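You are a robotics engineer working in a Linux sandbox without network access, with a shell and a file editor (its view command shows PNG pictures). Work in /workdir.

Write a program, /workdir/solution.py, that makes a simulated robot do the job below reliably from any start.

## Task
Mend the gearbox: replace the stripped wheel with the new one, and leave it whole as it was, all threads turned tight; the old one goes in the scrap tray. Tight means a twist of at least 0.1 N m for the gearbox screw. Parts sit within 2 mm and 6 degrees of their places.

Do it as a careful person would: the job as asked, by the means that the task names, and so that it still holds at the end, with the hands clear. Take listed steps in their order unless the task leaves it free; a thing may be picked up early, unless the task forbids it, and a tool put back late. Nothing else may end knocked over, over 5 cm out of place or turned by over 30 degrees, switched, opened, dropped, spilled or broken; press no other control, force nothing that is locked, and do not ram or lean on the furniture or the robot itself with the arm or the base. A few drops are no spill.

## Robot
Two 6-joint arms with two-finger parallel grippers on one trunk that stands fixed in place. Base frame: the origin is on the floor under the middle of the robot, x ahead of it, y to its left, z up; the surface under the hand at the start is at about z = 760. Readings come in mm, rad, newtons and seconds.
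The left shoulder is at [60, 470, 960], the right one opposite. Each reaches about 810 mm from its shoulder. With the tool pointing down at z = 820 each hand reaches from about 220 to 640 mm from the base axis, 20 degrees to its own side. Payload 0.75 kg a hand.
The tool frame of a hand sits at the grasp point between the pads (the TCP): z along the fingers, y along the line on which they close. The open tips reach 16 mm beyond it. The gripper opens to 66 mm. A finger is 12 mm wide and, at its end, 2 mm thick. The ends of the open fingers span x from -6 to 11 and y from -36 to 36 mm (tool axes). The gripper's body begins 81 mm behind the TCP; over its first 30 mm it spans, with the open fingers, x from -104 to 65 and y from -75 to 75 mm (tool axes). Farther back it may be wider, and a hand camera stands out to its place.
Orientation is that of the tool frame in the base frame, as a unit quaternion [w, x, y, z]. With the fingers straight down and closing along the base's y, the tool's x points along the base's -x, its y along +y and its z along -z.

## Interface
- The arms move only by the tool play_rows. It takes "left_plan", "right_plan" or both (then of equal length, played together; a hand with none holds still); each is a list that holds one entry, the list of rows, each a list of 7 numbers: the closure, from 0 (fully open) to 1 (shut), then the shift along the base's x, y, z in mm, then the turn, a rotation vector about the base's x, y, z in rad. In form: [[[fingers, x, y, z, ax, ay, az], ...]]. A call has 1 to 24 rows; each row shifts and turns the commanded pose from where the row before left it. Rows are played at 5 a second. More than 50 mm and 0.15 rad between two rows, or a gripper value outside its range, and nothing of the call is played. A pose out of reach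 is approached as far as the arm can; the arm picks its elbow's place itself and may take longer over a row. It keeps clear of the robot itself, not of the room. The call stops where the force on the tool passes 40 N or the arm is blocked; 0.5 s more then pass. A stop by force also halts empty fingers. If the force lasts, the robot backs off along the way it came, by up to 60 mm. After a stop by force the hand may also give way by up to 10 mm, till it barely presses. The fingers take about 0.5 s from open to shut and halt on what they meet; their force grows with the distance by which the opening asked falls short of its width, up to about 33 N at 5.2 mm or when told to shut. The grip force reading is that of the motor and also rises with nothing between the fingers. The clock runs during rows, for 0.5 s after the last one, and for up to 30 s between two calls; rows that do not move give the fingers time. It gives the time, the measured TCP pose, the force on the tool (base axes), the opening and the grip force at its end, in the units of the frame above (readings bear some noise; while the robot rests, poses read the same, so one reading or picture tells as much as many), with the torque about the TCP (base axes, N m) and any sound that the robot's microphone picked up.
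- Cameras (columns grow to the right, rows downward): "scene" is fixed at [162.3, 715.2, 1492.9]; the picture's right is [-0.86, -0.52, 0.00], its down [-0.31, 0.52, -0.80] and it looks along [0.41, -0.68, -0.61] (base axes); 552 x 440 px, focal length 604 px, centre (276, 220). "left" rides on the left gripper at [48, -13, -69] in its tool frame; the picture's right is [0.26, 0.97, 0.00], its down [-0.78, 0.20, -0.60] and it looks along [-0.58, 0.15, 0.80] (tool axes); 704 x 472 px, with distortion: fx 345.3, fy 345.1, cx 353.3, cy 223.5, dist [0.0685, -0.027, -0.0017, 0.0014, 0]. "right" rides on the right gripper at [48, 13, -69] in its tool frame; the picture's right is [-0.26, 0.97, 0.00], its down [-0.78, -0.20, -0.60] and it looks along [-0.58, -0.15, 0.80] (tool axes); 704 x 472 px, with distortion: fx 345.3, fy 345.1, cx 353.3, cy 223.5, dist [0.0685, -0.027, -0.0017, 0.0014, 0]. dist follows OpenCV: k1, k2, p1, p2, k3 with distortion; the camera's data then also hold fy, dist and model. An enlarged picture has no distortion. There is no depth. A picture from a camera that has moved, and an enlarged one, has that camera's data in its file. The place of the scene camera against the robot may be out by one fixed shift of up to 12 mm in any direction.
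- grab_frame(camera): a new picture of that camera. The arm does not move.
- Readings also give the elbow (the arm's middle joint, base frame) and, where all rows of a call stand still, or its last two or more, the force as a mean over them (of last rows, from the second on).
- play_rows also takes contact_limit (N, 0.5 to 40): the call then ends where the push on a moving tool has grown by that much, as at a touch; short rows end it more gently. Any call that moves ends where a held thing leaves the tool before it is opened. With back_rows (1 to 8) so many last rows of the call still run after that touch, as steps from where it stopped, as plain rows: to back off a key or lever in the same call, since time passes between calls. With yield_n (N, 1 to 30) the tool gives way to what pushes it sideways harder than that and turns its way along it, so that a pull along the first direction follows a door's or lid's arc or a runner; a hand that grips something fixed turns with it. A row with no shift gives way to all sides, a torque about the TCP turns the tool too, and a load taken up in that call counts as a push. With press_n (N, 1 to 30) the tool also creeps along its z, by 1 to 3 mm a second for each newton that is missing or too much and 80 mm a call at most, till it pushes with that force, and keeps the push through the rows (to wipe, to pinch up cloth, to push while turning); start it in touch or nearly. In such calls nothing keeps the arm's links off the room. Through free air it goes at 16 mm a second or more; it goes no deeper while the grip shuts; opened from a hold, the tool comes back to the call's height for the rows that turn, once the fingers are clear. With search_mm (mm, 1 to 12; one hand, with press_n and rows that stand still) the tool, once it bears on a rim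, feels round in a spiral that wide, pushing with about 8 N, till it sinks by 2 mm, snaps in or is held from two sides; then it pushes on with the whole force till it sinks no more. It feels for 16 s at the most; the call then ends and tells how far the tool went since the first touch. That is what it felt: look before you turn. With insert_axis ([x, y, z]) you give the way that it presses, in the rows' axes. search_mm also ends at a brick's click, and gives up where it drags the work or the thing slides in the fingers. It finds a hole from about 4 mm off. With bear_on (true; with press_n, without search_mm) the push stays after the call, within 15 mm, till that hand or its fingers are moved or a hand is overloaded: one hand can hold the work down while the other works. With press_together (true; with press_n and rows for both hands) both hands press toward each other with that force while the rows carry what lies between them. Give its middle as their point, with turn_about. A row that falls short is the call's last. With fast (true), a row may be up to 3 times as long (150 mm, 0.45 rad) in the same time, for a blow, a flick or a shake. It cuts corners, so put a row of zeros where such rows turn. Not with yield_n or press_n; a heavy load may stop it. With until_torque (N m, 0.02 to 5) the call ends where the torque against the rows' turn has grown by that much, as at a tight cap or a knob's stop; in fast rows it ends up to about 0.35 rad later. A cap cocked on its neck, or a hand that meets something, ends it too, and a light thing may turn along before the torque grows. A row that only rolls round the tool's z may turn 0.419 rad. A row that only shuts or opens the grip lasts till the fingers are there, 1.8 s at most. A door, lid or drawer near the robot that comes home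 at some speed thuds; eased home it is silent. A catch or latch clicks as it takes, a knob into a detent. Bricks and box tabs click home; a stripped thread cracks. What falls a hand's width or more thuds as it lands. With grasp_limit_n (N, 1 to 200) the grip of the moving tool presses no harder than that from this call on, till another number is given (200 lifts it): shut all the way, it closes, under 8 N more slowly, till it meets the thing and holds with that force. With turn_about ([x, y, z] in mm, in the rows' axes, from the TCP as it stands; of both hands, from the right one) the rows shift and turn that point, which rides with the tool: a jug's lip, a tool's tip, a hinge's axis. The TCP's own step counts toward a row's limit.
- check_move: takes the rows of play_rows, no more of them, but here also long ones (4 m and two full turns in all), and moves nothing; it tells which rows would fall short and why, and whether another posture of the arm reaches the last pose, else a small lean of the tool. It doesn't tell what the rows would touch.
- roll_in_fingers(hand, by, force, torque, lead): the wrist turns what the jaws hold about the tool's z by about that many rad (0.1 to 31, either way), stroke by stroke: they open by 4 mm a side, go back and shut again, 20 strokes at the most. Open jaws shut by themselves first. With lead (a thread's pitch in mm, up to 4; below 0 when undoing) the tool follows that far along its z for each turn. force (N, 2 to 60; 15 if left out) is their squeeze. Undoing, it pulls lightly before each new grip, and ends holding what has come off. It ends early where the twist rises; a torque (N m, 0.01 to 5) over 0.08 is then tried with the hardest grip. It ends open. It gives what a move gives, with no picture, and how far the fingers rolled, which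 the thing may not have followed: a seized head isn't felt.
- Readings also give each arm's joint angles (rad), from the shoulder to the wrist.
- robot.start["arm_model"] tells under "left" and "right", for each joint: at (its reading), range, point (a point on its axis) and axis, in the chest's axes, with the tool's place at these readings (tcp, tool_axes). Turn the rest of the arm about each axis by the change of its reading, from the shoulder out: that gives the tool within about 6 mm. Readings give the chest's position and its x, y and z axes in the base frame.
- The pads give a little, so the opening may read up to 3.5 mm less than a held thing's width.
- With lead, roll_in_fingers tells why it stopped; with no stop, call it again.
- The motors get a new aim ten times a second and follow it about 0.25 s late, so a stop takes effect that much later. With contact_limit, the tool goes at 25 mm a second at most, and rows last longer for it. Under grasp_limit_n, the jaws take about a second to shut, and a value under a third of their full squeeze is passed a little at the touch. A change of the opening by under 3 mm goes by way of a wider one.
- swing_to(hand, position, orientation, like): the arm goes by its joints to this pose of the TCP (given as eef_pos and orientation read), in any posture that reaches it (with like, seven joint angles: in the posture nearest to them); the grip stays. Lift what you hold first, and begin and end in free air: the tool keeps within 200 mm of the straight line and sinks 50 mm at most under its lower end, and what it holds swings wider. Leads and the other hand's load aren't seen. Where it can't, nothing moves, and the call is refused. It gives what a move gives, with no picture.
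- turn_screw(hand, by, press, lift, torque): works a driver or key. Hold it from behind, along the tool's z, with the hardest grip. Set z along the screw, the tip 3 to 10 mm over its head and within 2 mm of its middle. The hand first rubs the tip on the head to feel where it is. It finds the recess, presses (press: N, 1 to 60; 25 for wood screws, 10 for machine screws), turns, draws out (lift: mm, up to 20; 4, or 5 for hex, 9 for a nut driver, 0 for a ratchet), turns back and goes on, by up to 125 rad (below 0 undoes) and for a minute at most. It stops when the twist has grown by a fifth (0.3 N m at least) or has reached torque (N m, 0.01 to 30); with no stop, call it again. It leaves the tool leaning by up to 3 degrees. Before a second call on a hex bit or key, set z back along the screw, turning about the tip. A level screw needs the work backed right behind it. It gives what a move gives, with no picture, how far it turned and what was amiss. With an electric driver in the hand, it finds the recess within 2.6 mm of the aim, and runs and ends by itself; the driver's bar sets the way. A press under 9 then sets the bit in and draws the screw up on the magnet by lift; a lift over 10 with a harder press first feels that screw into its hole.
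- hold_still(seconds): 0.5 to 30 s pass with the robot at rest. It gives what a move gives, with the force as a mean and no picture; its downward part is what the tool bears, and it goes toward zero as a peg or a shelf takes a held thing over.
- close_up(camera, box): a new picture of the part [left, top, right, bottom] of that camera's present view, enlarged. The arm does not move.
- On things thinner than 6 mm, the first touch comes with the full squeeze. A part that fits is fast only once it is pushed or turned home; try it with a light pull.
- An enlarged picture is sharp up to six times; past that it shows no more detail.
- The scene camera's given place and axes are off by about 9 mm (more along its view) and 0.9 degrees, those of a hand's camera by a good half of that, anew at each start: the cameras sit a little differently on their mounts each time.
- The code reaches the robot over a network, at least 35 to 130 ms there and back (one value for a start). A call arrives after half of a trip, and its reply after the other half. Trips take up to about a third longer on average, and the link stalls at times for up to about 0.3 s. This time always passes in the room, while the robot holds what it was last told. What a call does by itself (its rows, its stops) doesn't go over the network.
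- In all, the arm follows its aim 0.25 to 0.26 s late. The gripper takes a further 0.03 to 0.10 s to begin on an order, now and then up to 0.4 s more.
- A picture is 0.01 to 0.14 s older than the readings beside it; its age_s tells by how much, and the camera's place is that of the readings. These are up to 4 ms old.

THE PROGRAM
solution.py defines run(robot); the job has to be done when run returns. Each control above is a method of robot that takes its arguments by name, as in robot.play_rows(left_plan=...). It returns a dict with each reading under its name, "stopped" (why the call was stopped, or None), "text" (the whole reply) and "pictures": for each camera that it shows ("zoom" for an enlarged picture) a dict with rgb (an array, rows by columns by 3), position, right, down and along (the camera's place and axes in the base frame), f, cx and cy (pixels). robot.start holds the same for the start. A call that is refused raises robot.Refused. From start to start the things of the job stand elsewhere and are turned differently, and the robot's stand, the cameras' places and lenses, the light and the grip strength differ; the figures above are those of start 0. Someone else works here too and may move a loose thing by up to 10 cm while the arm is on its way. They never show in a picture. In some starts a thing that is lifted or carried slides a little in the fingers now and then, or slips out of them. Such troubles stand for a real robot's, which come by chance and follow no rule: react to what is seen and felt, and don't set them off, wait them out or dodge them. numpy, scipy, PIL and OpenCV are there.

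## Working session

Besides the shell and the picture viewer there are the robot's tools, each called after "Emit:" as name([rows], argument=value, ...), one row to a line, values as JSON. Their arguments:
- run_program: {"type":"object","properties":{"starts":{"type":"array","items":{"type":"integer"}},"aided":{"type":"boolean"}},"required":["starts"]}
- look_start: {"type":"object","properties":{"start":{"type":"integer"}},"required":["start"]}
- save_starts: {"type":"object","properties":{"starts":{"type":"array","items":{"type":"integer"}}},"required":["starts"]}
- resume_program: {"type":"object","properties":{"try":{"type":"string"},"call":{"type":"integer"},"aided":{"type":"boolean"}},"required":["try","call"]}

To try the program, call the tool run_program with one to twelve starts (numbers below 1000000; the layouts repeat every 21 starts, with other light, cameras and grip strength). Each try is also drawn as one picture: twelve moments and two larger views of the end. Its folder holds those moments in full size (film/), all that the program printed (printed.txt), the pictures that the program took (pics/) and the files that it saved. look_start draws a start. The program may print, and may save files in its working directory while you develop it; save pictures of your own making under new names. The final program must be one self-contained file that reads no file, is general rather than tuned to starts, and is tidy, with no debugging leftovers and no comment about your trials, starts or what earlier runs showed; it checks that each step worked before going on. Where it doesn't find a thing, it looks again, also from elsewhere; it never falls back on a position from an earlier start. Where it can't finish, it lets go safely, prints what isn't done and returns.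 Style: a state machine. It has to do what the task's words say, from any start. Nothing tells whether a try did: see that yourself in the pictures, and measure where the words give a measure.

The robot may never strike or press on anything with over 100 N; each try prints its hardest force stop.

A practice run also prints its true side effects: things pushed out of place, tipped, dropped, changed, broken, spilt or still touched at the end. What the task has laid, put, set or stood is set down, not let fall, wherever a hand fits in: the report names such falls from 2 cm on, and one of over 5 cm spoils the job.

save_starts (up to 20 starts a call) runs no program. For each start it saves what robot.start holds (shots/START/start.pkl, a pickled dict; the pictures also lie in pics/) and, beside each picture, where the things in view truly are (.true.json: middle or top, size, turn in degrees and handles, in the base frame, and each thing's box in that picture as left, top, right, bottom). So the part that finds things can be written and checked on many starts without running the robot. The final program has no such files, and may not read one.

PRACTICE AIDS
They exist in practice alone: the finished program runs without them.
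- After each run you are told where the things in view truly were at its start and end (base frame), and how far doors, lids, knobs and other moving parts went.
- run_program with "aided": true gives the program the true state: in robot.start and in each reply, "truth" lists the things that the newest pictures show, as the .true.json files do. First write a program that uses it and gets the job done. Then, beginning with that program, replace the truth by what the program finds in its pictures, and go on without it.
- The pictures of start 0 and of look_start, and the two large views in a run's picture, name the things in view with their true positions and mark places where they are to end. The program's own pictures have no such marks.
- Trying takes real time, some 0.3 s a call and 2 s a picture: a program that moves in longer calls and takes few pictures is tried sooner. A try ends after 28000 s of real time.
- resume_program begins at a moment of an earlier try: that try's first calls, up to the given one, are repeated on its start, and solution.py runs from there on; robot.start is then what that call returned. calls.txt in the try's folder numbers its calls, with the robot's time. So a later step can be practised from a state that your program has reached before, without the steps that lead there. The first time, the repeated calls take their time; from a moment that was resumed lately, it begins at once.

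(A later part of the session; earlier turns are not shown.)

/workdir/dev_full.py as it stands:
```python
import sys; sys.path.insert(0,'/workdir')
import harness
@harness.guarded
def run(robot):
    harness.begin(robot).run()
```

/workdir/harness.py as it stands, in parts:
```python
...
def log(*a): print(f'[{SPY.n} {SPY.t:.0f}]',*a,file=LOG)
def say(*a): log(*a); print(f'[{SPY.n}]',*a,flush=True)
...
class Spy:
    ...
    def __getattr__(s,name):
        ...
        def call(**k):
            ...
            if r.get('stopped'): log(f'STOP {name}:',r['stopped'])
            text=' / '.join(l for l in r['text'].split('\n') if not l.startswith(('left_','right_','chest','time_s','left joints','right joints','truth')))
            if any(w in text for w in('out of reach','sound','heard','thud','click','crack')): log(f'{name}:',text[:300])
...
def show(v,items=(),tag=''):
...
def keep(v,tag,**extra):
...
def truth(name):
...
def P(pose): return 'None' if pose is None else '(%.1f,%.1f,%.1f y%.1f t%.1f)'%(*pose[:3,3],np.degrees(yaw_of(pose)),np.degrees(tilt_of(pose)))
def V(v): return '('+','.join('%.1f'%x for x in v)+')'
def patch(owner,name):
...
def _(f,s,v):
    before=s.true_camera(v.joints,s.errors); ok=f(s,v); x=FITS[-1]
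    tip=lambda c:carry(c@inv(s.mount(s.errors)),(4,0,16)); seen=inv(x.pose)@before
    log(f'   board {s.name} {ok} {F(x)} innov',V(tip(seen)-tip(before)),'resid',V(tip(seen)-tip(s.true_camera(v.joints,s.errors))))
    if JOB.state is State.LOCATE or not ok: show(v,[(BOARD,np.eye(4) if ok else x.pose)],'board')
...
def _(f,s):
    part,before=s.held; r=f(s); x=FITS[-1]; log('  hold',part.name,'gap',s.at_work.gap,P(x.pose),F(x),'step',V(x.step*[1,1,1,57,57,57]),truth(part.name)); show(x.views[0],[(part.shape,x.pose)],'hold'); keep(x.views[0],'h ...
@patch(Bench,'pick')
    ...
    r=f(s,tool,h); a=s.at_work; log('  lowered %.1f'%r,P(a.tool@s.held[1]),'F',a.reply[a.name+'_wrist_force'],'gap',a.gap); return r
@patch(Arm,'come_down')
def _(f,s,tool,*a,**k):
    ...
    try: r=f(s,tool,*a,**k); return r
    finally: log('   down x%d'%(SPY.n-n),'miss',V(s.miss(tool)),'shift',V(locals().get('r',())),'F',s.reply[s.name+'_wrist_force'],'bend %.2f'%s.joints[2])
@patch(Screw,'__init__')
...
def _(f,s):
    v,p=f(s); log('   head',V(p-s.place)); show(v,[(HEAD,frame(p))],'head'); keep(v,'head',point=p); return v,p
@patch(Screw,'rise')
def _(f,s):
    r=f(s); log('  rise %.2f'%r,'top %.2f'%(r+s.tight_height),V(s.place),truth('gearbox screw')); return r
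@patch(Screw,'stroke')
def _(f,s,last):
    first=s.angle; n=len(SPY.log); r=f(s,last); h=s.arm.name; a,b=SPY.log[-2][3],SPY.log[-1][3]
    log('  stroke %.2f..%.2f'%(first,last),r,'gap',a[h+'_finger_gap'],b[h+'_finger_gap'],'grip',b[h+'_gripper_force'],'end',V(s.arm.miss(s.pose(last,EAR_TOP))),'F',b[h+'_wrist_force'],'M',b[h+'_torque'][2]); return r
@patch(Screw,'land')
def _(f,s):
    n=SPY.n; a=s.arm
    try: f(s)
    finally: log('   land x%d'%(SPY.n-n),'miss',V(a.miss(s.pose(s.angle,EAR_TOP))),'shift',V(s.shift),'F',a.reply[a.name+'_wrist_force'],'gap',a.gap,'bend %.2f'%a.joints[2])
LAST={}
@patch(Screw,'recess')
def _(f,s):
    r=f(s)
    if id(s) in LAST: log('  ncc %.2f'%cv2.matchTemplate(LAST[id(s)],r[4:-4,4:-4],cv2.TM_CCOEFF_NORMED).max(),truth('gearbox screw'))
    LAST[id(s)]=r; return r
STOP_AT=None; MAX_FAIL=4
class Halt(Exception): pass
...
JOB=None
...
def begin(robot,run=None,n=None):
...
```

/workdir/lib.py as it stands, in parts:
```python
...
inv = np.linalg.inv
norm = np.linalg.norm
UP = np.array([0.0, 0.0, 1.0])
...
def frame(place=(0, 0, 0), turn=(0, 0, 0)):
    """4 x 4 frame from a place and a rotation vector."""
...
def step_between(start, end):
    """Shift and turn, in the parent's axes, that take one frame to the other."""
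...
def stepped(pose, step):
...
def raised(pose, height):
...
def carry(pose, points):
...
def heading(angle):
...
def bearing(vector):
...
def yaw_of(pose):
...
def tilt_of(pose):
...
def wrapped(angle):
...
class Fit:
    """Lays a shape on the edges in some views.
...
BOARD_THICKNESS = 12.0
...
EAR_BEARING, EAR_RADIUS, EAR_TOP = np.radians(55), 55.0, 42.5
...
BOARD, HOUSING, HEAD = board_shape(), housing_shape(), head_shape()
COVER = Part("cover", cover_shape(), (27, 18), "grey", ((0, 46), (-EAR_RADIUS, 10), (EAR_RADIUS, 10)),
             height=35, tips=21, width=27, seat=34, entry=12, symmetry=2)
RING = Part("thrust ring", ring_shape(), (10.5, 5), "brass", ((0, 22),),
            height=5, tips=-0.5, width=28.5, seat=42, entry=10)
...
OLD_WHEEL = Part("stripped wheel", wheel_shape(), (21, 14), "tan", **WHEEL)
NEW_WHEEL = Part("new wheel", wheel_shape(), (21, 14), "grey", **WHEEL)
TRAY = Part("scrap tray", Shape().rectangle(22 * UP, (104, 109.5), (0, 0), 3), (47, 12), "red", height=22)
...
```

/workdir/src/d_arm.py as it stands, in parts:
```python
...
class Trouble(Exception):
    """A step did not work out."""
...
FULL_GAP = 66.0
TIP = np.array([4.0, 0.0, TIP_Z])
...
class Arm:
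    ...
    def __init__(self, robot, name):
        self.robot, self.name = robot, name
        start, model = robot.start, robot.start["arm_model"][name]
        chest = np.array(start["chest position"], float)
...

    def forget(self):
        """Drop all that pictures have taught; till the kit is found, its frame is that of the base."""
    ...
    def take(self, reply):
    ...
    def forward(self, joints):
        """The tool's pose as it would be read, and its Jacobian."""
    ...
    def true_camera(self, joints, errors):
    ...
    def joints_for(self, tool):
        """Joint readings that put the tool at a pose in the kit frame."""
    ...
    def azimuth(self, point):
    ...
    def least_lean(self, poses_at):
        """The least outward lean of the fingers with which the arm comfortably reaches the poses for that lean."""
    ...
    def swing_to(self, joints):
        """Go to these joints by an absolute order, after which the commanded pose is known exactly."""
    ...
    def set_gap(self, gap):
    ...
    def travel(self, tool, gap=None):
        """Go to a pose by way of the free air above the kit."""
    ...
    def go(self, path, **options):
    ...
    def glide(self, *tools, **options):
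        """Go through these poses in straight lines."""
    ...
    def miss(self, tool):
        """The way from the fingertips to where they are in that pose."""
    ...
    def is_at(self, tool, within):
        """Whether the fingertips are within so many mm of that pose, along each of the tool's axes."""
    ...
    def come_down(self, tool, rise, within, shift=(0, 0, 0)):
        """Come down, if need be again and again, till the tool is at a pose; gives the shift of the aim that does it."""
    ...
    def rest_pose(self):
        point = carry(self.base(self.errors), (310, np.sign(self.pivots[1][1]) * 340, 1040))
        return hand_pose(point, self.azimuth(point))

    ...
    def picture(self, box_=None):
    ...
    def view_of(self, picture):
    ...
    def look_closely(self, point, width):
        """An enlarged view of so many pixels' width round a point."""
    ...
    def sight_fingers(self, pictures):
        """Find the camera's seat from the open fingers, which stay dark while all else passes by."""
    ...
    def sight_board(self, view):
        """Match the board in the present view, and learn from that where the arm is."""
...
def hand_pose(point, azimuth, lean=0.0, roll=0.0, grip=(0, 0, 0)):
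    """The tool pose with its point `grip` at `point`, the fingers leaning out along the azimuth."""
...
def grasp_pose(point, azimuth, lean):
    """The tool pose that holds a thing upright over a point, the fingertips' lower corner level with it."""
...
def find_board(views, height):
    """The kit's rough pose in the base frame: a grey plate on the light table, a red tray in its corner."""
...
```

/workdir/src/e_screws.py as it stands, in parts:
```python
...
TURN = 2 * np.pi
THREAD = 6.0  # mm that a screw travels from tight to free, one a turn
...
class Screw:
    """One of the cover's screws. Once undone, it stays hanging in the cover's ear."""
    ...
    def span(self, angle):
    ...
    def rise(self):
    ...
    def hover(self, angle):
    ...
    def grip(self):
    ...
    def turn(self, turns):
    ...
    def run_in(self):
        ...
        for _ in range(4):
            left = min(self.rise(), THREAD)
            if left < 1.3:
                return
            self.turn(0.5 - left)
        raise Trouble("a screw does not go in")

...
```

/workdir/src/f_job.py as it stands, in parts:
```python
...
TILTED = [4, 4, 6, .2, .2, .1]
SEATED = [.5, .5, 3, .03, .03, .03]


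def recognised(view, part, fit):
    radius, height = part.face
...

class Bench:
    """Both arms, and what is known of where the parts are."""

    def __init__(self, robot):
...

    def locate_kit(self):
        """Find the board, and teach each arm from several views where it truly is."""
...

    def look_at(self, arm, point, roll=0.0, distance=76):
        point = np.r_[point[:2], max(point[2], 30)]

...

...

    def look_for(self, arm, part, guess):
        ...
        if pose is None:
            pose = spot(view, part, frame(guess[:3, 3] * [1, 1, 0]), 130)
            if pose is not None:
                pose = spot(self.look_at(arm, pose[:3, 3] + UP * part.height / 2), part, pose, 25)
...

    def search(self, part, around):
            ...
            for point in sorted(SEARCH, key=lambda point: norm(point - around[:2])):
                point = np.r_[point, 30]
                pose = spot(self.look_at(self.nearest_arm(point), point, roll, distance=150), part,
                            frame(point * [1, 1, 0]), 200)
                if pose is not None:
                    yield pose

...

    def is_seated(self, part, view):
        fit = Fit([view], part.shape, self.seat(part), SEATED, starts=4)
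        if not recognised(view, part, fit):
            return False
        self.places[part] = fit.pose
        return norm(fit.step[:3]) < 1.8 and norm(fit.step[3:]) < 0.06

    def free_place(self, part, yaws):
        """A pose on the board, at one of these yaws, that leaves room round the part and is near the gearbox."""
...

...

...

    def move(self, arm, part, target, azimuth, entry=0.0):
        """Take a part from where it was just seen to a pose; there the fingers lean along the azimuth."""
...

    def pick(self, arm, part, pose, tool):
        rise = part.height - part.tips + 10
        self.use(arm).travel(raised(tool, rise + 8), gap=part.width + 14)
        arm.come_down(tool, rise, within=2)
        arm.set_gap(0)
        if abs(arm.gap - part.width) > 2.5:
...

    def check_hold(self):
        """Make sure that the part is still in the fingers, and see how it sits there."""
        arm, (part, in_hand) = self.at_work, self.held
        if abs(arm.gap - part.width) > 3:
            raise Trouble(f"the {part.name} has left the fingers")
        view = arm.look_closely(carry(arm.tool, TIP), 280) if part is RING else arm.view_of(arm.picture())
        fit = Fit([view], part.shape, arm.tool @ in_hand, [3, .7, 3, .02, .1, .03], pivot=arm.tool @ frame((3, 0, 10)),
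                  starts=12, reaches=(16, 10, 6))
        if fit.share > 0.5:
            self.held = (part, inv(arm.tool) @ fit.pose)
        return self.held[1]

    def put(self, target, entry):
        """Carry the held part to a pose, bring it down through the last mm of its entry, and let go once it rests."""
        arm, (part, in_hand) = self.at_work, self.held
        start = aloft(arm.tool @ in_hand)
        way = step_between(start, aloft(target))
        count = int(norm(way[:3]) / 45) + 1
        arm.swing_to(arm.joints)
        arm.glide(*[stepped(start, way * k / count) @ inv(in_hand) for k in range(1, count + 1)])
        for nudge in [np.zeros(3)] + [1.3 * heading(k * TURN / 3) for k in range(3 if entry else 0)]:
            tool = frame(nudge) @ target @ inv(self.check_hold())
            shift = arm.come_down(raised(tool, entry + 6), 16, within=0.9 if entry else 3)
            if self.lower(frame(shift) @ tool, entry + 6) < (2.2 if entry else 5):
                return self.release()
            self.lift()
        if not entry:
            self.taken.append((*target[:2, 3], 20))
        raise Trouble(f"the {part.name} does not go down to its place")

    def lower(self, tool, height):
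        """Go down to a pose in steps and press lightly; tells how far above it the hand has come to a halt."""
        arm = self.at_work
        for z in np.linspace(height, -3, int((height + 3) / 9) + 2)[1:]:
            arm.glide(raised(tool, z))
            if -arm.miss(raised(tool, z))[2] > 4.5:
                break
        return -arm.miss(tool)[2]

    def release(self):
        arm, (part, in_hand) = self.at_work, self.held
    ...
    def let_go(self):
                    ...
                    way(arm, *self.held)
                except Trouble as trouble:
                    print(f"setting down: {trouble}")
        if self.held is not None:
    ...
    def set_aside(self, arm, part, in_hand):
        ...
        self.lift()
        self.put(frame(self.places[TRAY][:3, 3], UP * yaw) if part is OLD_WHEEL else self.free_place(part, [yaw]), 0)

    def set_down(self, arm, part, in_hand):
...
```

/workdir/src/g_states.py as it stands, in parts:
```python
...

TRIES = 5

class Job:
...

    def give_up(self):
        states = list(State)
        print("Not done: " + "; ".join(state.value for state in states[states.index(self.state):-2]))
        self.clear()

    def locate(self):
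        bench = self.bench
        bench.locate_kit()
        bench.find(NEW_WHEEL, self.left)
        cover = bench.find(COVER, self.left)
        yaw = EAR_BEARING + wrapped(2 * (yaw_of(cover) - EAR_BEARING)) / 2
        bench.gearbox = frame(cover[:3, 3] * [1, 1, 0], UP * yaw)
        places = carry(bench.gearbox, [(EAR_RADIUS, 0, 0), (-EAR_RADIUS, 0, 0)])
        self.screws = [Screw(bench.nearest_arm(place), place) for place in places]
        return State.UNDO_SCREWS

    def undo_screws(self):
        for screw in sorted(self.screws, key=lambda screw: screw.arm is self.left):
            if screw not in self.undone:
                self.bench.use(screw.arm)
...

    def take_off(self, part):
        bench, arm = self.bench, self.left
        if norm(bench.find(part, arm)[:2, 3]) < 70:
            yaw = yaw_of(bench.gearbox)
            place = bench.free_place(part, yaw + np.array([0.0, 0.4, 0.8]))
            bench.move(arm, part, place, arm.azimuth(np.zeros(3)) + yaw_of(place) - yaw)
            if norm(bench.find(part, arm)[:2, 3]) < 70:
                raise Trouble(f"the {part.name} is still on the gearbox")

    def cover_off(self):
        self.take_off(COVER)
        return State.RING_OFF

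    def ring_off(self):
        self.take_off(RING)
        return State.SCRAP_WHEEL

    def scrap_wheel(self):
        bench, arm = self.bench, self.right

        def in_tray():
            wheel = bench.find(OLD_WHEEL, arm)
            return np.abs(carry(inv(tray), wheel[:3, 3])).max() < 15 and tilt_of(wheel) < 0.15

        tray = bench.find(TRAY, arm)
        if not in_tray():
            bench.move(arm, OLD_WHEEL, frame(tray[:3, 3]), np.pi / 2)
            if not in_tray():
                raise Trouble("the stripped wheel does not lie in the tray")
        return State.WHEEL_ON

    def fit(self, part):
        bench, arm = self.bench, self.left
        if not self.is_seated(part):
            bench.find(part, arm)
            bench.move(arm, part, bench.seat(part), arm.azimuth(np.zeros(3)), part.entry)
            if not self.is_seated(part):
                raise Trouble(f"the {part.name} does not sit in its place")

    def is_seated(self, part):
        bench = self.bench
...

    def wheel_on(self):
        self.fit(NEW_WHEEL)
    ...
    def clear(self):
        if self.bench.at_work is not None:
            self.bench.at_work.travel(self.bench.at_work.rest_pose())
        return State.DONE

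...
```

```bash
cd /workdir; python3 - <<'E'
def sub(f,a,b):
    s=open(f).read(); assert s.count(a)==1,(f,a,s.count(a)); open(f,'w').write(s.replace(a,b))
def between(f,a,b,new):
    s=open(f).read(); i=s.index(a); j=s.index(b,i+1) if b else len(s); open(f,'w').write(s[:i]+new+s[j:])
sub('src/e_screws.py','''            left = min(self.rise(), THREAD)
            if left < 1.3:
                return
            self.turn(0.5 - left)
''','''            turns = min(self.rise() - 0.7, THREAD - 0.5)
            if turns < 0.9:
                return
            self.turn(-turns)
''')
f='src/f_job.py'
between(f,'    def locate_kit(','    def look_at(','''    def locate_kit(self, attempt):
        """Find the board, and teach each arm from several views where it truly is. Each attempt looks from other places."""
        pictures = {}
        for arm in self.arms.values():
            arm.forget()
            if attempt:
                point = np.array([260 + 15 * attempt, arm.side * (230 - 15 * attempt), 1075])
                arm.travel(hand_pose(point, 0.2 * (-1) ** attempt), gap=FULL_GAP)
            pictures[arm] = [arm.picture() if attempt else arm.first_picture]
        views = {arm: arm.view_of(pictures[arm][0]) for arm in self.arms.values()}
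        kit = find_board(views.values(), BOARD_HEIGHT)
        for arm, view in views.items():
            arm.rough_kit = kit
            arm.sight_board(view)
            arm.swing_to(arm.joints_for(arm.rest_pose()))
        for arm in self.arms.values():
            self.use(arm)
            sightings = 0
            for point, height, roll in SURVEY[arm.name]:
                away = np.r_[point, 0] - arm.shoulder * [1, 1, 0]
                place = arm.shoulder * [1, 1, 0] + away * min(1, 545 / norm(away)) + UP * (height + 8 * attempt)
                arm.travel(hand_pose(place, bearing(away), roll=roll + 0.3 * np.sin(2 * attempt)), gap=FULL_GAP)
                pictures[arm].append(arm.picture())
                sightings += arm.sight_board(arm.view_of(pictures[arm][-1]))
            if sightings < 3 or not arm.sight_fingers(pictures[arm]):
                self.use(None)
                raise Trouble(f"the {arm.name} camera does not make out the board and the fingers")

''')
sub(f,'''            pose = spot(view, part, frame(guess[:3, 3] * [1, 1, 0]), 130)
''','''            pose = spot_around(view, part, guess[:2, 3], 130)
''')
sub(f,'''                point = np.r_[point, 30]
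                pose = spot(self.look_at(self.nearest_arm(point), point, roll, distance=150), part,
                            frame(point * [1, 1, 0]), 200)
''','''                view = self.look_at(self.nearest_arm(np.r_[point, 0]), np.r_[point, 0], roll, distance=150)
                pose = spot_around(view, part, point, 200)
''')
sub(f,'''

class Bench:''','''

def spot_around(view, part, point, half):
    """The pose of a part that lies on the board or on the table beside it."""
    poses = (spot(view, part, frame((*point, height)), half) for height in (0, -BOARD_THICKNESS))
    return next((pose for pose in poses if pose is not None), None)


class Bench:''')
between(f,'    def is_seated(','    def free_place(','''    def is_seated(self, part, view):
        fit = Fit([view], part.shape, self.seat(part), SEATED, starts=4)
        return recognised(view, part, fit) and norm(fit.step[:3]) < 1.8 and norm(fit.step[3:]) < 0.06

''')
sub(f,'''        arm.come_down(tool, rise, within=2)
''','''        arm.come_down(tool, rise, within=(2, 2.5, 1.4))
''')
between(f,'    def check_hold(','    def lower(','''    def check_hold(self):
        """Make sure that the part is still in the fingers, and see how it sits there."""
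        arm, (part, in_hand) = self.at_work, self.held
        if abs(arm.gap - part.width) > 3:
            raise Trouble(f"the {part.name} has left the fingers")
        view = arm.look_closely(carry(arm.tool, TIP), 280) if part is RING else arm.view_of(arm.picture())
        for spread, starts in ((HELD, 12), (SLID, 60)):
            fit = Fit([view], part.shape, arm.tool @ in_hand, spread, pivot=arm.tool @ frame((3, 0, 13)),
                      starts=starts, reaches=(16, 10, 6))
            if fit.share > 0.6:
                self.held = (part, inv(arm.tool) @ fit.pose)
                return True
        return False

    def carry_to(self, target):
        arm, (part, in_hand) = self.at_work, self.held
        start = aloft(arm.tool @ in_hand)
        way = step_between(start, aloft(target))
        count = int(norm(way[:3]) / 45) + 1
        arm.swing_to(arm.joints)
        arm.glide(*[stepped(start, way * k / count) @ inv(in_hand) for k in range(1, count + 1)])

    def lay_down(self, target):
        """Carry the held part to a free place, and let go once it rests there."""
        arm, part = self.at_work, self.held[0]
        self.carry_to(target)
        self.check_hold()
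        tool = target @ inv(self.held[1])
        shift = arm.come_down(raised(tool, 10), 16, within=(3, 3, 3))
        if self.lower(frame(shift) @ tool, 10) > 5:
            self.taken.append((*target[:2, 3], 20))
            raise Trouble(f"something is in the way of the {part.name}")
        self.release()

    def insert(self, target):
        """Carry the held part over the gearbox, bring it down to its seat and let go."""
        arm, part = self.at_work, self.held[0]
        self.carry_to(target)
        for nudge in [np.zeros(3)] + [1.3 * heading(k * TURN / 3) * (part is not RING) for k in range(3)]:
            if not self.check_hold():
                raise Trouble(f"the {part.name} sits badly in the fingers")
            tool = frame(nudge) @ target @ inv(self.held[1])
            aim = frame(arm.come_down(raised(tool, part.entry + 5), 16, within=(0.9, 0.8, 2))) @ tool
            if part is RING:
                # Pressed, the thin ring would cock: it is set over the shaft's tip and slides the last few mm.
                arm.glide(raised(aim, part.entry - 1.5))
                if arm.is_at(raised(tool, part.entry - 1.5), within=(1.2, 1.2, 1.5)):
                    return self.release()
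            elif self.lower(aim, part.entry + 5) < 2.2:
                return self.release()
            self.lift()
        raise Trouble(f"the {part.name} does not go down to its place")

''')
between(f,'    def move(','    def pick(','''    def take(self, arm, part, target, azimuth):
        """Pick a part up from where it was just seen, such that at the target the fingers will lean along the azimuth."""
        def swerve(pose):
            return abs(wrapped(yaw_of(pose) - yaw_of(target) + azimuth - arm.azimuth(pose[:3, 3])))

        def grasp(lean):
            return grasp_pose(UP * part.tips, azimuth - yaw_of(target), lean)

        source = min((self.places[part] @ frame(turn=UP * TURN * k / part.symmetry) for k in range(part.symmetry)),
                     key=swerve)
        stations = (source, target, aloft(source), aloft(target))
        lean = arm.least_lean(lambda lean: [pose @ grasp(lean) for pose in stations])
        self.pick(arm, part, source, source @ grasp(lean))

''')
sub(f,'''        self.put(frame(self.places[TRAY][:3, 3], UP * yaw) if part is OLD_WHEEL else self.free_place(part, [yaw]), 0)
''','''        self.lay_down(frame(self.places[TRAY][:3, 3], UP * yaw) if part is OLD_WHEEL else self.free_place(part, [yaw]))
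''')
sub(f,'''                except Trouble as trouble:
                    print(f"setting down''','''                except (Trouble, self.robot.Refused) as trouble:
                    print(f"setting down''')
sub(f,'''SEATED = [.5, .5, 3, .03, .03, .03]
''','''SEATED = [.5, .5, 3, .03, .03, .03]
HELD = [3, .7, 3, .02, .1, .03]
SLID = [4, .7, 4, .05, .3, .1]
''')
sub('src/d_arm.py','''        self.robot, self.name = robot, name
''','''        self.robot, self.name, self.side = robot, name, 1 if name == "left" else -1
''')
sub('src/d_arm.py','np.sign(self.pivots[1][1]) * 340','self.side * 340')
g='src/g_states.py'
between(g,'    def give_up(','    def undo_screws(','''    def give_up(self):
        states = list(State)
        print("Not done: " + "; ".join(state.value for state in states[states.index(self.state):-1]))
        try:
            self.bench.use(None)
        except (Trouble, self.bench.robot.Refused) as trouble:
            print(f"{State.CLEAR.value}: {trouble}")

    def locate(self):
        bench = self.bench
        bench.locate_kit(self.failures[State.LOCATE])
        cover = bench.find(COVER, self.left)
        yaw = EAR_BEARING + wrapped(2 * (yaw_of(cover) - EAR_BEARING)) / 2
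        bench.gearbox = frame(cover[:3, 3] * [1, 1, 0], UP * yaw)
        places = carry(bench.gearbox, [(EAR_RADIUS, 0, 0), (-EAR_RADIUS, 0, 0)])
        self.screws = [Screw(bench.nearest_arm(place), place) for place in places]
        return State.UNDO_SCREWS

''')
between(g,'    def take_off(','    def wheel_on(','''    def take_off(self, part):
        bench, arm = self.bench, self.left
        if norm(bench.find(part, arm)[:2, 3]) < 70:
            yaw = yaw_of(bench.gearbox)
            place = bench.free_place(part, yaw + np.array([0.0, 0.4, 0.8]))
            bench.take(arm, part, place, arm.azimuth(np.zeros(3)) + yaw_of(place) - yaw)
            bench.lay_down(place)
            if norm(bench.find(part, arm)[:2, 3]) < 70:
                raise Trouble(f"the {part.name} is still on the gearbox")

    def cover_off(self):
        self.bench.find(NEW_WHEEL, self.left)
        self.take_off(COVER)
        return State.RING_OFF

    def ring_off(self):
        self.take_off(RING)
        return State.SCRAP_WHEEL

    def scrap_wheel(self):
        bench, arm = self.bench, self.right

        def in_tray():
            tray, wheel = bench.find(TRAY, arm), bench.find(OLD_WHEEL, arm)
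            return np.abs(carry(inv(tray), wheel[:3, 3])).max() < 18 and tilt_of(wheel) < 0.15

        if not in_tray():
            place = frame(bench.places[TRAY][:3, 3])
            bench.take(arm, OLD_WHEEL, place, np.pi / 2)
            bench.lay_down(place)
            if not in_tray():
                raise Trouble("the stripped wheel does not lie in the tray")
        return State.WHEEL_ON

    def fit(self, part):
        bench, arm = self.bench, self.left
        if not self.is_seated(part):
            bench.find(part, arm)
            bench.take(arm, part, bench.seat(part), arm.azimuth(np.zeros(3)))
            bench.insert(bench.seat(part))
            if not self.is_seated(part):
                raise Trouble(f"the {part.name} does not sit in its place")

    def is_seated(self, part):
        bench = self.bench
        if part is COVER and norm(bench.places[COVER][:2, 3]) < 20:
            return bench.is_seated(part, bench.look_at(self.left, UP * 50))
        return bench.is_seated(part, bench.open_gearbox(self.left))

''')
sub(g,'''        if self.bench.at_work is not None:
            self.bench.at_work.travel(self.bench.at_work.rest_pose())
        return State.DONE''','''        self.bench.use(None)
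        return State.DONE''')
sub(g,'TRIES = 5','TRIES = 7')
# harness
h='harness.py'
between(h,"@patch(Screw,'stroke')","STOP_AT=None",'''@patch(Screw,'stroke')
def _(f,s,last):
    first=s.angle; n=len(SPY.log); r=f(s,last); h=s.arm.name; a,b=SPY.log[-2][3],SPY.log[-1][3]
    log('  stroke %.2f..%.2f'%(first,last),r,'gap',a[h+'_finger_gap'],b[h+'_finger_gap'],'grip',b[h+'_gripper_force'],'end',V(s.arm.miss(s.pose(last,EAR_TOP))),'F',b[h+'_wrist_force'],'M',b[h+'_torque'][2]); return r
@patch(Screw,'grip')
def _(f,s):
    n=SPY.n; a=s.arm
    try: f(s)
    finally: log('   land x%d'%(SPY.n-n-2),'miss',V(a.miss(s.pose(s.angle,EAR_TOP))),'shift',V(s.shift),'F',a.reply[a.name+'_wrist_force'],'gap',a.gap,'bend %.2f'%a.joints[2])
LAST={}
@patch(Screw,'hover')
def _(f,s,a):
    r=f(s,a)
    if id(s) in LAST: log('  ncc %.2f'%cv2.matchTemplate(LAST[id(s)],r[4:-4,4:-4],cv2.TM_CCOEFF_NORMED).max(),V(s.place),truth('gearbox screw'))
    LAST[id(s)]=r; return r
''')
sub(h,"r+s.tight_height","s.top")
sub(h,"before=s.true_camera(v.joints,s.errors)","before=s.true_camera(s.joints,s.errors)")
sub(h,"tip(s.true_camera(v.joints,s.errors))","tip(s.true_camera(s.joints,s.errors))")
sub(h,"log('  hold',part.name,","log('  hold',part.name,r,")
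sub(h,"log('   head',V(p-s.place)); show(v,[(HEAD,frame(p))],'head'); keep(v,'head',point=p)","log('   head',V(p-s.place)); show(v,[(HEAD,frame(p))],'head')")
sub(h,"@patch(Arm,'come_down')","""@patch(Bench,'release')
def _(f,s):
    a=s.at_work; log('  release',s.held[0].name,P(a.tool@s.held[1])); f(s)
@patch(Arm,'come_down')""")
sub(h,"finally: log('   down x%d'","finally: SPY.n-n==1 and s.gap<26 and s.gap>20 and JOB.bench.held is None or log('   down x%d'")
E
cat build.sh; ./build.sh; python3 -c "import lib"; cp dev_full.py solution.py; grep -n "first_joints\|view.picture\|view.joints\|\.move(\|\.put(" src/*.py
```

```text
#!/bin/bash
cd /workdir; cat src/[a-z]_*.py > lib.py
```

```bash
cd /workdir; python3 - <<'E'
def sub(f,a,b):
    s=open(f).read(); assert s.count(a)==1,(f,a,s.count(a)); open(f,'w').write(s.replace(a,b))
sub('src/f_job.py','''                self.use(None)
                raise Trouble(f"the {arm.name} camera''','''                raise Trouble(f"the {arm.name} camera''')
sub('src/f_job.py','''        pictures = {}
''','''        self.use(None)
        pictures = {}
''')
E
./build.sh; cat > solution.py <<'E'
import sys; sys.path.insert(0,'/workdir')
import harness, os
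from harness import *
@harness.guarded
def run(robot):
    job=harness.begin(robot,'036_start39',603); b=job.bench
    for a in b.arms.values(): a.side=1 if a.name=='left' else -1
    for old in job.screws[::-1]:
        arm=b.use(old.arm); s=Screw(arm,old.place); s.rise(); h=arm.name
        cases=[(-1,.05,.1),(-1,.05,.15),(-1,.05,.25),(-1,.14,.2),(-1,.3,.3)] if old is job.screws[1] else []
        cases+=[(1,.03,.05),(1,.03,.08),(1,.03,.11),(1,.03,.15),(1,.03,.2),(1,.1,.3)]
        for sign,rate,T in cases:
            first,last=s.span(sign*.95); s.hover(first); t0=truth('gearbox screw'); s.grip()
            m0=arm.reply[h+'_torque'][2]; j0=arm.joints[5]; n=min(24,int(.9/rate)); ax=-arm.aim[:3,2]*sign*rate
            r=b.robot.play_rows(**{h+'_plan':[[[1,0,0,0,*ax.tolist()]]*n]},until_torque=T); arm.take(r)
            text=' / '.join(l for l in r['text'].split('\n') if not l.startswith(('left_','right_','chest','time_s','left joints','right joints','truth')))
            s.angle=first+sign*abs(arm.joints[5]-j0); arm.aim=arm.forward(arm.joints+arm.lead.mean(axis=0))[0]
            j1=arm.joints[5]; gap=arm.gap; arm.set_gap(22); arm.swing_to(arm.joints); s.hover(first)
            say(sign,rate,T,'rolled %.2f'%(j1-j0),'M',m0,r[h+'_torque'][2],'gap',gap,r['stopped'],t0,'->',truth('gearbox screw')); log(text)
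E
```

```text
(no output)
```

Emit:
resume_program(try="036_start39", call=603, aided=true)

```text
start 39: the program ran to its end; ended at 1426 s after 220 calls; force stops 0; side effects: none; picture: runs/039_start39/film.png
truly, at the start (base frame, mm): wheel middle [340.0, 209.0, 786.0], turned -9.0 degrees; gearbox cover middle [405.0, 90.0, 824.0], turned -125.0 degrees; gearbox screw middle [437.0, 135.0, 812.0], turned -90.0 degrees; gearbox screw middle [374.0, 45.0, 812.0], turned -90.0 degrees; scrap top [500.0, -180.0, 776.0], turned -90.0 degrees; yellow stubby screwdriver middle [375.0, -161.0, 820.0], turned 96.0 degrees; spare wiper motor middle [423.0, 31.0, 802.0], turned -90.0 degrees; gearbox kit board middle [445.0, 70.0, 784.0], turned -90.0 degrees; scrap tray middle [500.0, -180.0, 785.0], turned -90.0 degrees; red motor switch middle [638.0, -161.0, 878.0], turned to 12.0 degrees (shut -12.0, open 12.0); black switch box middle [638.0, -160.0, 865.0], turned -90.0 degrees; red battery lead middle [693.0, 0.0, 880.0]
truly, at the end (base frame, mm): wheel middle [405.0, 90.0, 800.0], turned -12.0 degrees; gearbox cover middle [404.0, 90.0, 824.0], turned -124.0 degrees; gearbox screw middle [435.0, 136.0, 812.0], turned -112.0 degrees; gearbox screw middle [373.0, 45.0, 812.0], turned -147.0 degrees; stripped wheel middle [501.0, -183.0, 790.0], turned -56.0 degrees; scrap top [500.0, -181.0, 776.0], turned -90.0 degrees; gearbox kit board middle [445.0, 69.0, 784.0], turned -90.0 degrees; spare wiper motor middle [423.0, 31.0, 802.0], turned -89.0 degrees; yellow stubby screwdriver middle [375.0, -162.0, 820.0], turned 96.0 degrees; red battery lead middle [693.0, 0.0, 880.0]; scrap tray middle [500.0, -181.0, 785.0],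 turned -90.0 degrees; black switch box middle [638.0, -160.0, 865.0], turned -90.0 degrees; red motor switch middle [638.0, -161.0, 878.0], turned to 12.0 degrees (shut -12.0, open 12.0); gearbox leaflet middle [713.0, 383.0, 893.0], turned -93.0 degrees; red crocodile clip middle [759.0, -28.0, 963.0], turned -85.0 degrees; lead battery middle [793.0, -31.0, 908.0], turned -85.0 degrees
truly, parts that move: red motor switch turns from -12 (shut) to 12 (open) degrees: 12 at the start, 12 to 12 on the way, 12 at the end; yellow pointer turns from 0 (shut) to 140 (open) degrees: 97 at the start, 97 to 97 on the way, 97 at the end
d -0.89 M 0.02 0.28 gap 9.5 None T(33,46,47 y-6 t0) T(-31,-44,47 y25 t0) -> T(32,46,47 y-6 t0) T(-31,-44,47 y15 t0)
[635] -1 0.05 0.15 rolled -0.88 M 0.05 0.26 gap 9.6 None T(32,46,47 y-6 t0) T(-31,-44,47 y15 t0) -> T(33,45,47 y-6 t0) T(-31,-44,47 y7 t0)
[647] -1 0.05 0.25 rolled -0.88 M -0.01 0.26 gap 9.6 None T(33,45,47 y-6 t0) T(-31,-44,47 y7 t0) -> T(33,45,47 y-6 t0) T(-31,-44,47 y2 t0)
[659] -1 0.14 0.2 rolled -0.83 M 0.11 0.19 gap 9.2 None T(33,45,47 y-6 t0) T(-31,-44,47 y2 t0) -> T(31,46,47 y-6 t0) T(-32,-45,47 y2 t0)
[671] -1 0.3 0.3 rolled -0.89 M -0.01 0.29 gap 9.1 None T(31,46,47 y-6 t0) T(-32,-45,47 y2 t0) -> T(31,45,47 y-6 t0) T(-32,-45,47 y1 t0)
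[683] 1 0.03 0.05 rolled 0.16 M 0.13 0.16 gap 9.6 stopped in row 7 (left hand): the torque grew by the amount asked; the commanded pose is now the measured one T(31,45,47 y-6 t0) T(-32,-45,47 y1 t0) -> T(31,45,47 y-6 t0) T(-32,-45,47 y5 t0)
[695] 1 0.03 0.08 rolled 0.70 M -0.02 -0.24 gap 9.2 None T(31,45,47 y-6 t0) T(-32,-45,47 y5 t0) -> T(31,45,47 y-6 t0) T(-32,-45,47 y40 t0)
[707] 1 0.03 0.11 rolled 0.71 M -0.03 -0.17 gap 9.6 None T(31,45,47 y-6 t0) T(-32,-45,47 y40 t0) -> T(31,46,47 y-6 t0) T(-32,-44,47 y81 t0)
[719] 1 0.03 0.15 rolled 0.70 M -0.04 -0.2 gap 9.5 None T(31,46,47 y-6 t0) T(-32,-44,47 y81 t0) -> T(31,46,47 y-5 t0) T(-32,-44,47 y121 t0)
[731] 1 0.03 0.2 rolled 0.71 M 0.07 -0.09 gap 10.1 None T(31,46,47 y-5 t0) T(-32,-44,47 y121 t0) -> T(31,46,47 y-5 t0) T(-32,-44,47 y161 t0)
[743] 1 0.1 0.3 rolled 0.89 M -0.01 -0.18 gap 9.8 None T(31,46,47 y-5 t0) T(-32,-44,47 y161 t0) -> T(31,46,47 y-5 t0) T(-32,-44,48 y-148 t0)
[763] 1 0.03 0.05 rolled 0.71 M 0.02 -0.13 gap 10.0 None T(31,46,47 y-5 t0) T(-32,-44,48 y-148 t0) -> T(32,46,47 y35 t0) T(-31,-44,48 y-148 t0)
[775] 1 0.03 0.08 rolled 0.71 M -0.02 -0.11 gap 9.9 None T(32,46,47 y35 t0) T(-31,-44,48 y-148 t0) -> T(31,46,47 y76 t0) T(-31,-44,48 y-148 t0)
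[787] 1 0.03 0.11 rolled 0.71 M 0.03 -0.1 gap 9.7 None T(31,46,47 y76 t0) T(-31,-44,48 y-148 t0) -> T(32,46,47 y116 t0) T(-31,-44,48 y-148 t0)
[799] 1 0.03 0.15 rolled 0.70 M 0.09 -0.11 gap 9.9 None T(32,46,47 y116 t0) T(-31,-44,48 y-148 t0) -> T(31,46,48 y157 t0) T(-32,-44,48 y-147 t0)
[811] 1 0.03 0.2 rolled 0.71 M 0.04 -0.16 gap 9.7 None T(31,46,48 y157 t0) T(-32,-44,48 y-147 t0) -> T(31,46,48 y-163 t0) T(-32,-44,48 y-148 t0)
[823] 1 0.1 0.3 rolled 0.89 M -0.05 -0.15 gap 9.6 None T(31,46,48 y-163 t0) T(-32,-44,48 y-148 t0) -> T(30,47,48 y-112 t0) T(-32,-44,48 y-147 t0)
[823] END t 1426 cpu 8
```

```bash
cd /workdir; ls runs | tr '\n' ' '; grep -l -E "until_torque|roll_in_fingers" runs/*/solution.py runs/*/calls.txt | tr '\n' ' '; grep -v "land x1\|head\|ncc" runs/039_start39/dev.txt | cut -c1-260 | head -40
```

```text
003_start0 004_start0 005_start0 006_start0 007_start0 007_start1 007_start3 008_start0 008_start1 009_start0 009_start2 010_start0 011_start0 012_start0 012_start7 013_start0 014_start0 015_start0 016_start0 017_start0 018_start0 019_start0 020_start0 021_start0 022_start0 023_start0 024_start0 025_start0 026_start0 027_start0 028_start0 029_start0 030_start0 031_start0 032_start0 033_start0 034_start0 035_start0 035_start16 035_start2 036_start0 036_start16 036_start2 036_start26 036_start35 036_start39 037_start26 038_start26 039_start39 runs/015_start0/solution.py runs/018_start0/solution.py runs/023_start0/solution.py runs/024_start0/solution.py runs/039_start39/solution.py runs/018_start0/calls.txt [603 0]   screw (-31.0,-44.1,0.0) left dist 520 lean 0 span (-1.7,2.4) (-0.8,-1.7)
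[609 1082]   rise 0.00 top 46.25 (-31.3,-43.9,0.0) T(33,46,47 y-6 t0) T(-31,-44,47 y25 t0)
[615 1090]    down x2 miss (0.0,0.3,-1.2) shift (-0.4,0.9,-2.5) F [2.0, -0.9, 2.6] bend 1.22
[617 1092]    land x2 miss (-0.1,-0.0,-0.6) shift (-0.4,0.9,-2.5) F [2.1, -2.5, 9.1] gap 9.5 bend 1.23
[623 1106] -1 0.05 0.1 rolled -0.89 M 0.02 0.28 gap 9.5 None T(33,46,47 y-6 t0) T(-31,-44,47 y25 t0) -> T(32,46,47 y-6 t0) T(-31,-44,47 y15 t0)
[623 1106] 
[635 1126] -1 0.05 0.15 rolled -0.88 M 0.05 0.26 gap 9.6 None T(32,46,47 y-6 t0) T(-31,-44,47 y15 t0) -> T(33,45,47 y-6 t0) T(-31,-44,47 y7 t0)
[635 1126] 
[647 1146] -1 0.05 0.25 rolled -0.88 M -0.01 0.26 gap 9.6 None T(33,45,47 y-6 t0) T(-31,-44,47 y7 t0) -> T(33,45,47 y-6 t0) T(-31,-44,47 y2 t0)
[647 1146] 
[659 1161] -1 0.14 0.2 rolled -0.83 M 0.11 0.19 gap 9.2 None T(33,45,47 y-6 t0) T(-31,-44,47 y2 t0) -> T(31,46,47 y-6 t0) T(-32,-45,47 y2 t0)
[659 1161] 
[671 1175] -1 0.3 0.3 rolled -0.89 M -0.01 0.29 gap 9.1 None T(31,46,47 y-6 t0) T(-32,-45,47 y2 t0) -> T(31,45,47 y-6 t0) T(-32,-45,47 y1 t0)
[671 1175] 
[678 1186] STOP play_rows: stopped in row 7 (left hand): the torque grew by the amount asked; the commanded pose is now the measured one
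[683 1191] 1 0.03 0.05 rolled 0.16 M 0.13 0.16 gap 9.6 stopped in row 7 (left hand): the torque grew by the amount asked; the commanded pose is now the measured one T(31,45,47 y-6 t0) T(-32,-45,47 y1 t0) -> T(31,45,47 y-6 t0) T(-32,-45,47 y5 t0)
[683 1191] stopped in row 7 (left hand): the torque grew by the amount asked; the commanded pose is now the measured one
[695 1213] 1 0.03 0.08 rolled 0.70 M -0.02 -0.24 gap 9.2 None T(31,45,47 y-6 t0) T(-32,-45,47 y5 t0) -> T(31,45,47 y-6 t0) T(-32,-45,47 y40 t0)
[695 1213] 
[707 1235] 1 0.03 0.11 rolled 0.71 M -0.03 -0.17 gap 9.6 None T(31,45,47 y-6 t0) T(-32,-45,47 y40 t0) -> T(31,46,47 y-6 t0) T(-32,-44,47 y81 t0)
[707 1235] 
[719 1255] 1 0.03 0.15 rolled 0.70 M -0.04 -0.2 gap 9.5 None T(31,46,47 y-6 t0) T(-32,-44,47 y81 t0) -> T(31,46,47 y-5 t0) T(-32,-44,47 y121 t0)
[719 1255] 
[731 1274] 1 0.03 0.2 rolled 0.71 M 0.07 -0.09 gap 10.1 None T(31,46,47 y-5 t0) T(-32,-44,47 y121 t0) -> T(31,46,47 y-5 t0) T(-32,-44,47 y161 t0)
[731 1274] 
[743 1290] 1 0.1 0.3 rolled 0.89 M -0.01 -0.18 gap 9.8 None T(31,46,47 y-5 t0) T(-32,-44,47 y161 t0) -> T(31,46,47 y-5 t0) T(-32,-44,48 y-148 t0)
[743 1290] 
[743 1290]   screw (32.3,44.4,0.0) left dist 495 lean 0 span (-1.9,2.1) (-1.0,-1.9)
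[750 1298]   rise 0.00 top 46.85 (31.3,45.0,0.0) T(31,46,47 y-5 t0) T(-32,-44,48 y-148 t0)
[763 1323] 1 0.03 0.05 rolled 0.71 M 0.02 -0.13 gap 10.0 None T(31,46,47 y-5 t0) T(-32,-44,48 y-148 t0) -> T(32,46,47 y35 t0) T(-31,-44,48 y-148 t0)
[763 1323] 
[775 1346] 1 0.03 0.08 rolled 0.71 M -0.02 -0.11 gap 9.9 None T(32,46,47 y35 t0) T(-31,-44,48 y-148 t0) -> T(31,46,47 y76 t0) T(-31,-44,48 y-148 t0)
[775 1346] 
[787 1368] 1 0.03 0.11 rolled 0.71 M 0.03 -0.1 gap 9.7 None T(31,46,47 y76 t0) T(-31,-44,48 y-148 t0) -> T(32,46,47 y116 t0) T(-31,-44,48 y-148 t0)
[787 1368] 
[799 1388] 1 0.03 0.15 rolled 0.70 M 0.09 -0.11 gap 9.9 None T(32,46,47 y116 t0) T(-31,-44,48 y-148 t0) -> T(31,46,48 y157 t0) T(-32,-44,48 y-147 t0)
[799 1388] 
[811 1409] 1 0.03 0.2 rolled 0.71 M 0.04 -0.16 gap 9.7 None T(31,46,48 y157 t0) T(-32,-44,48 y-147 t0) -> T(31,46,48 y-163 t0) T(-32,-44,48 y-148 t0)
[811 1409] 
[823 1426] 1 0.1 0.3 rolled 0.89 M -0.05 -0.15 gap 9.6 None T(31,46,48 y-163 t0) T(-32,-44,48 y-148 t0) -> T(30,47,48 y-112 t0) T(-32,-44,48 y-147 t0)
```

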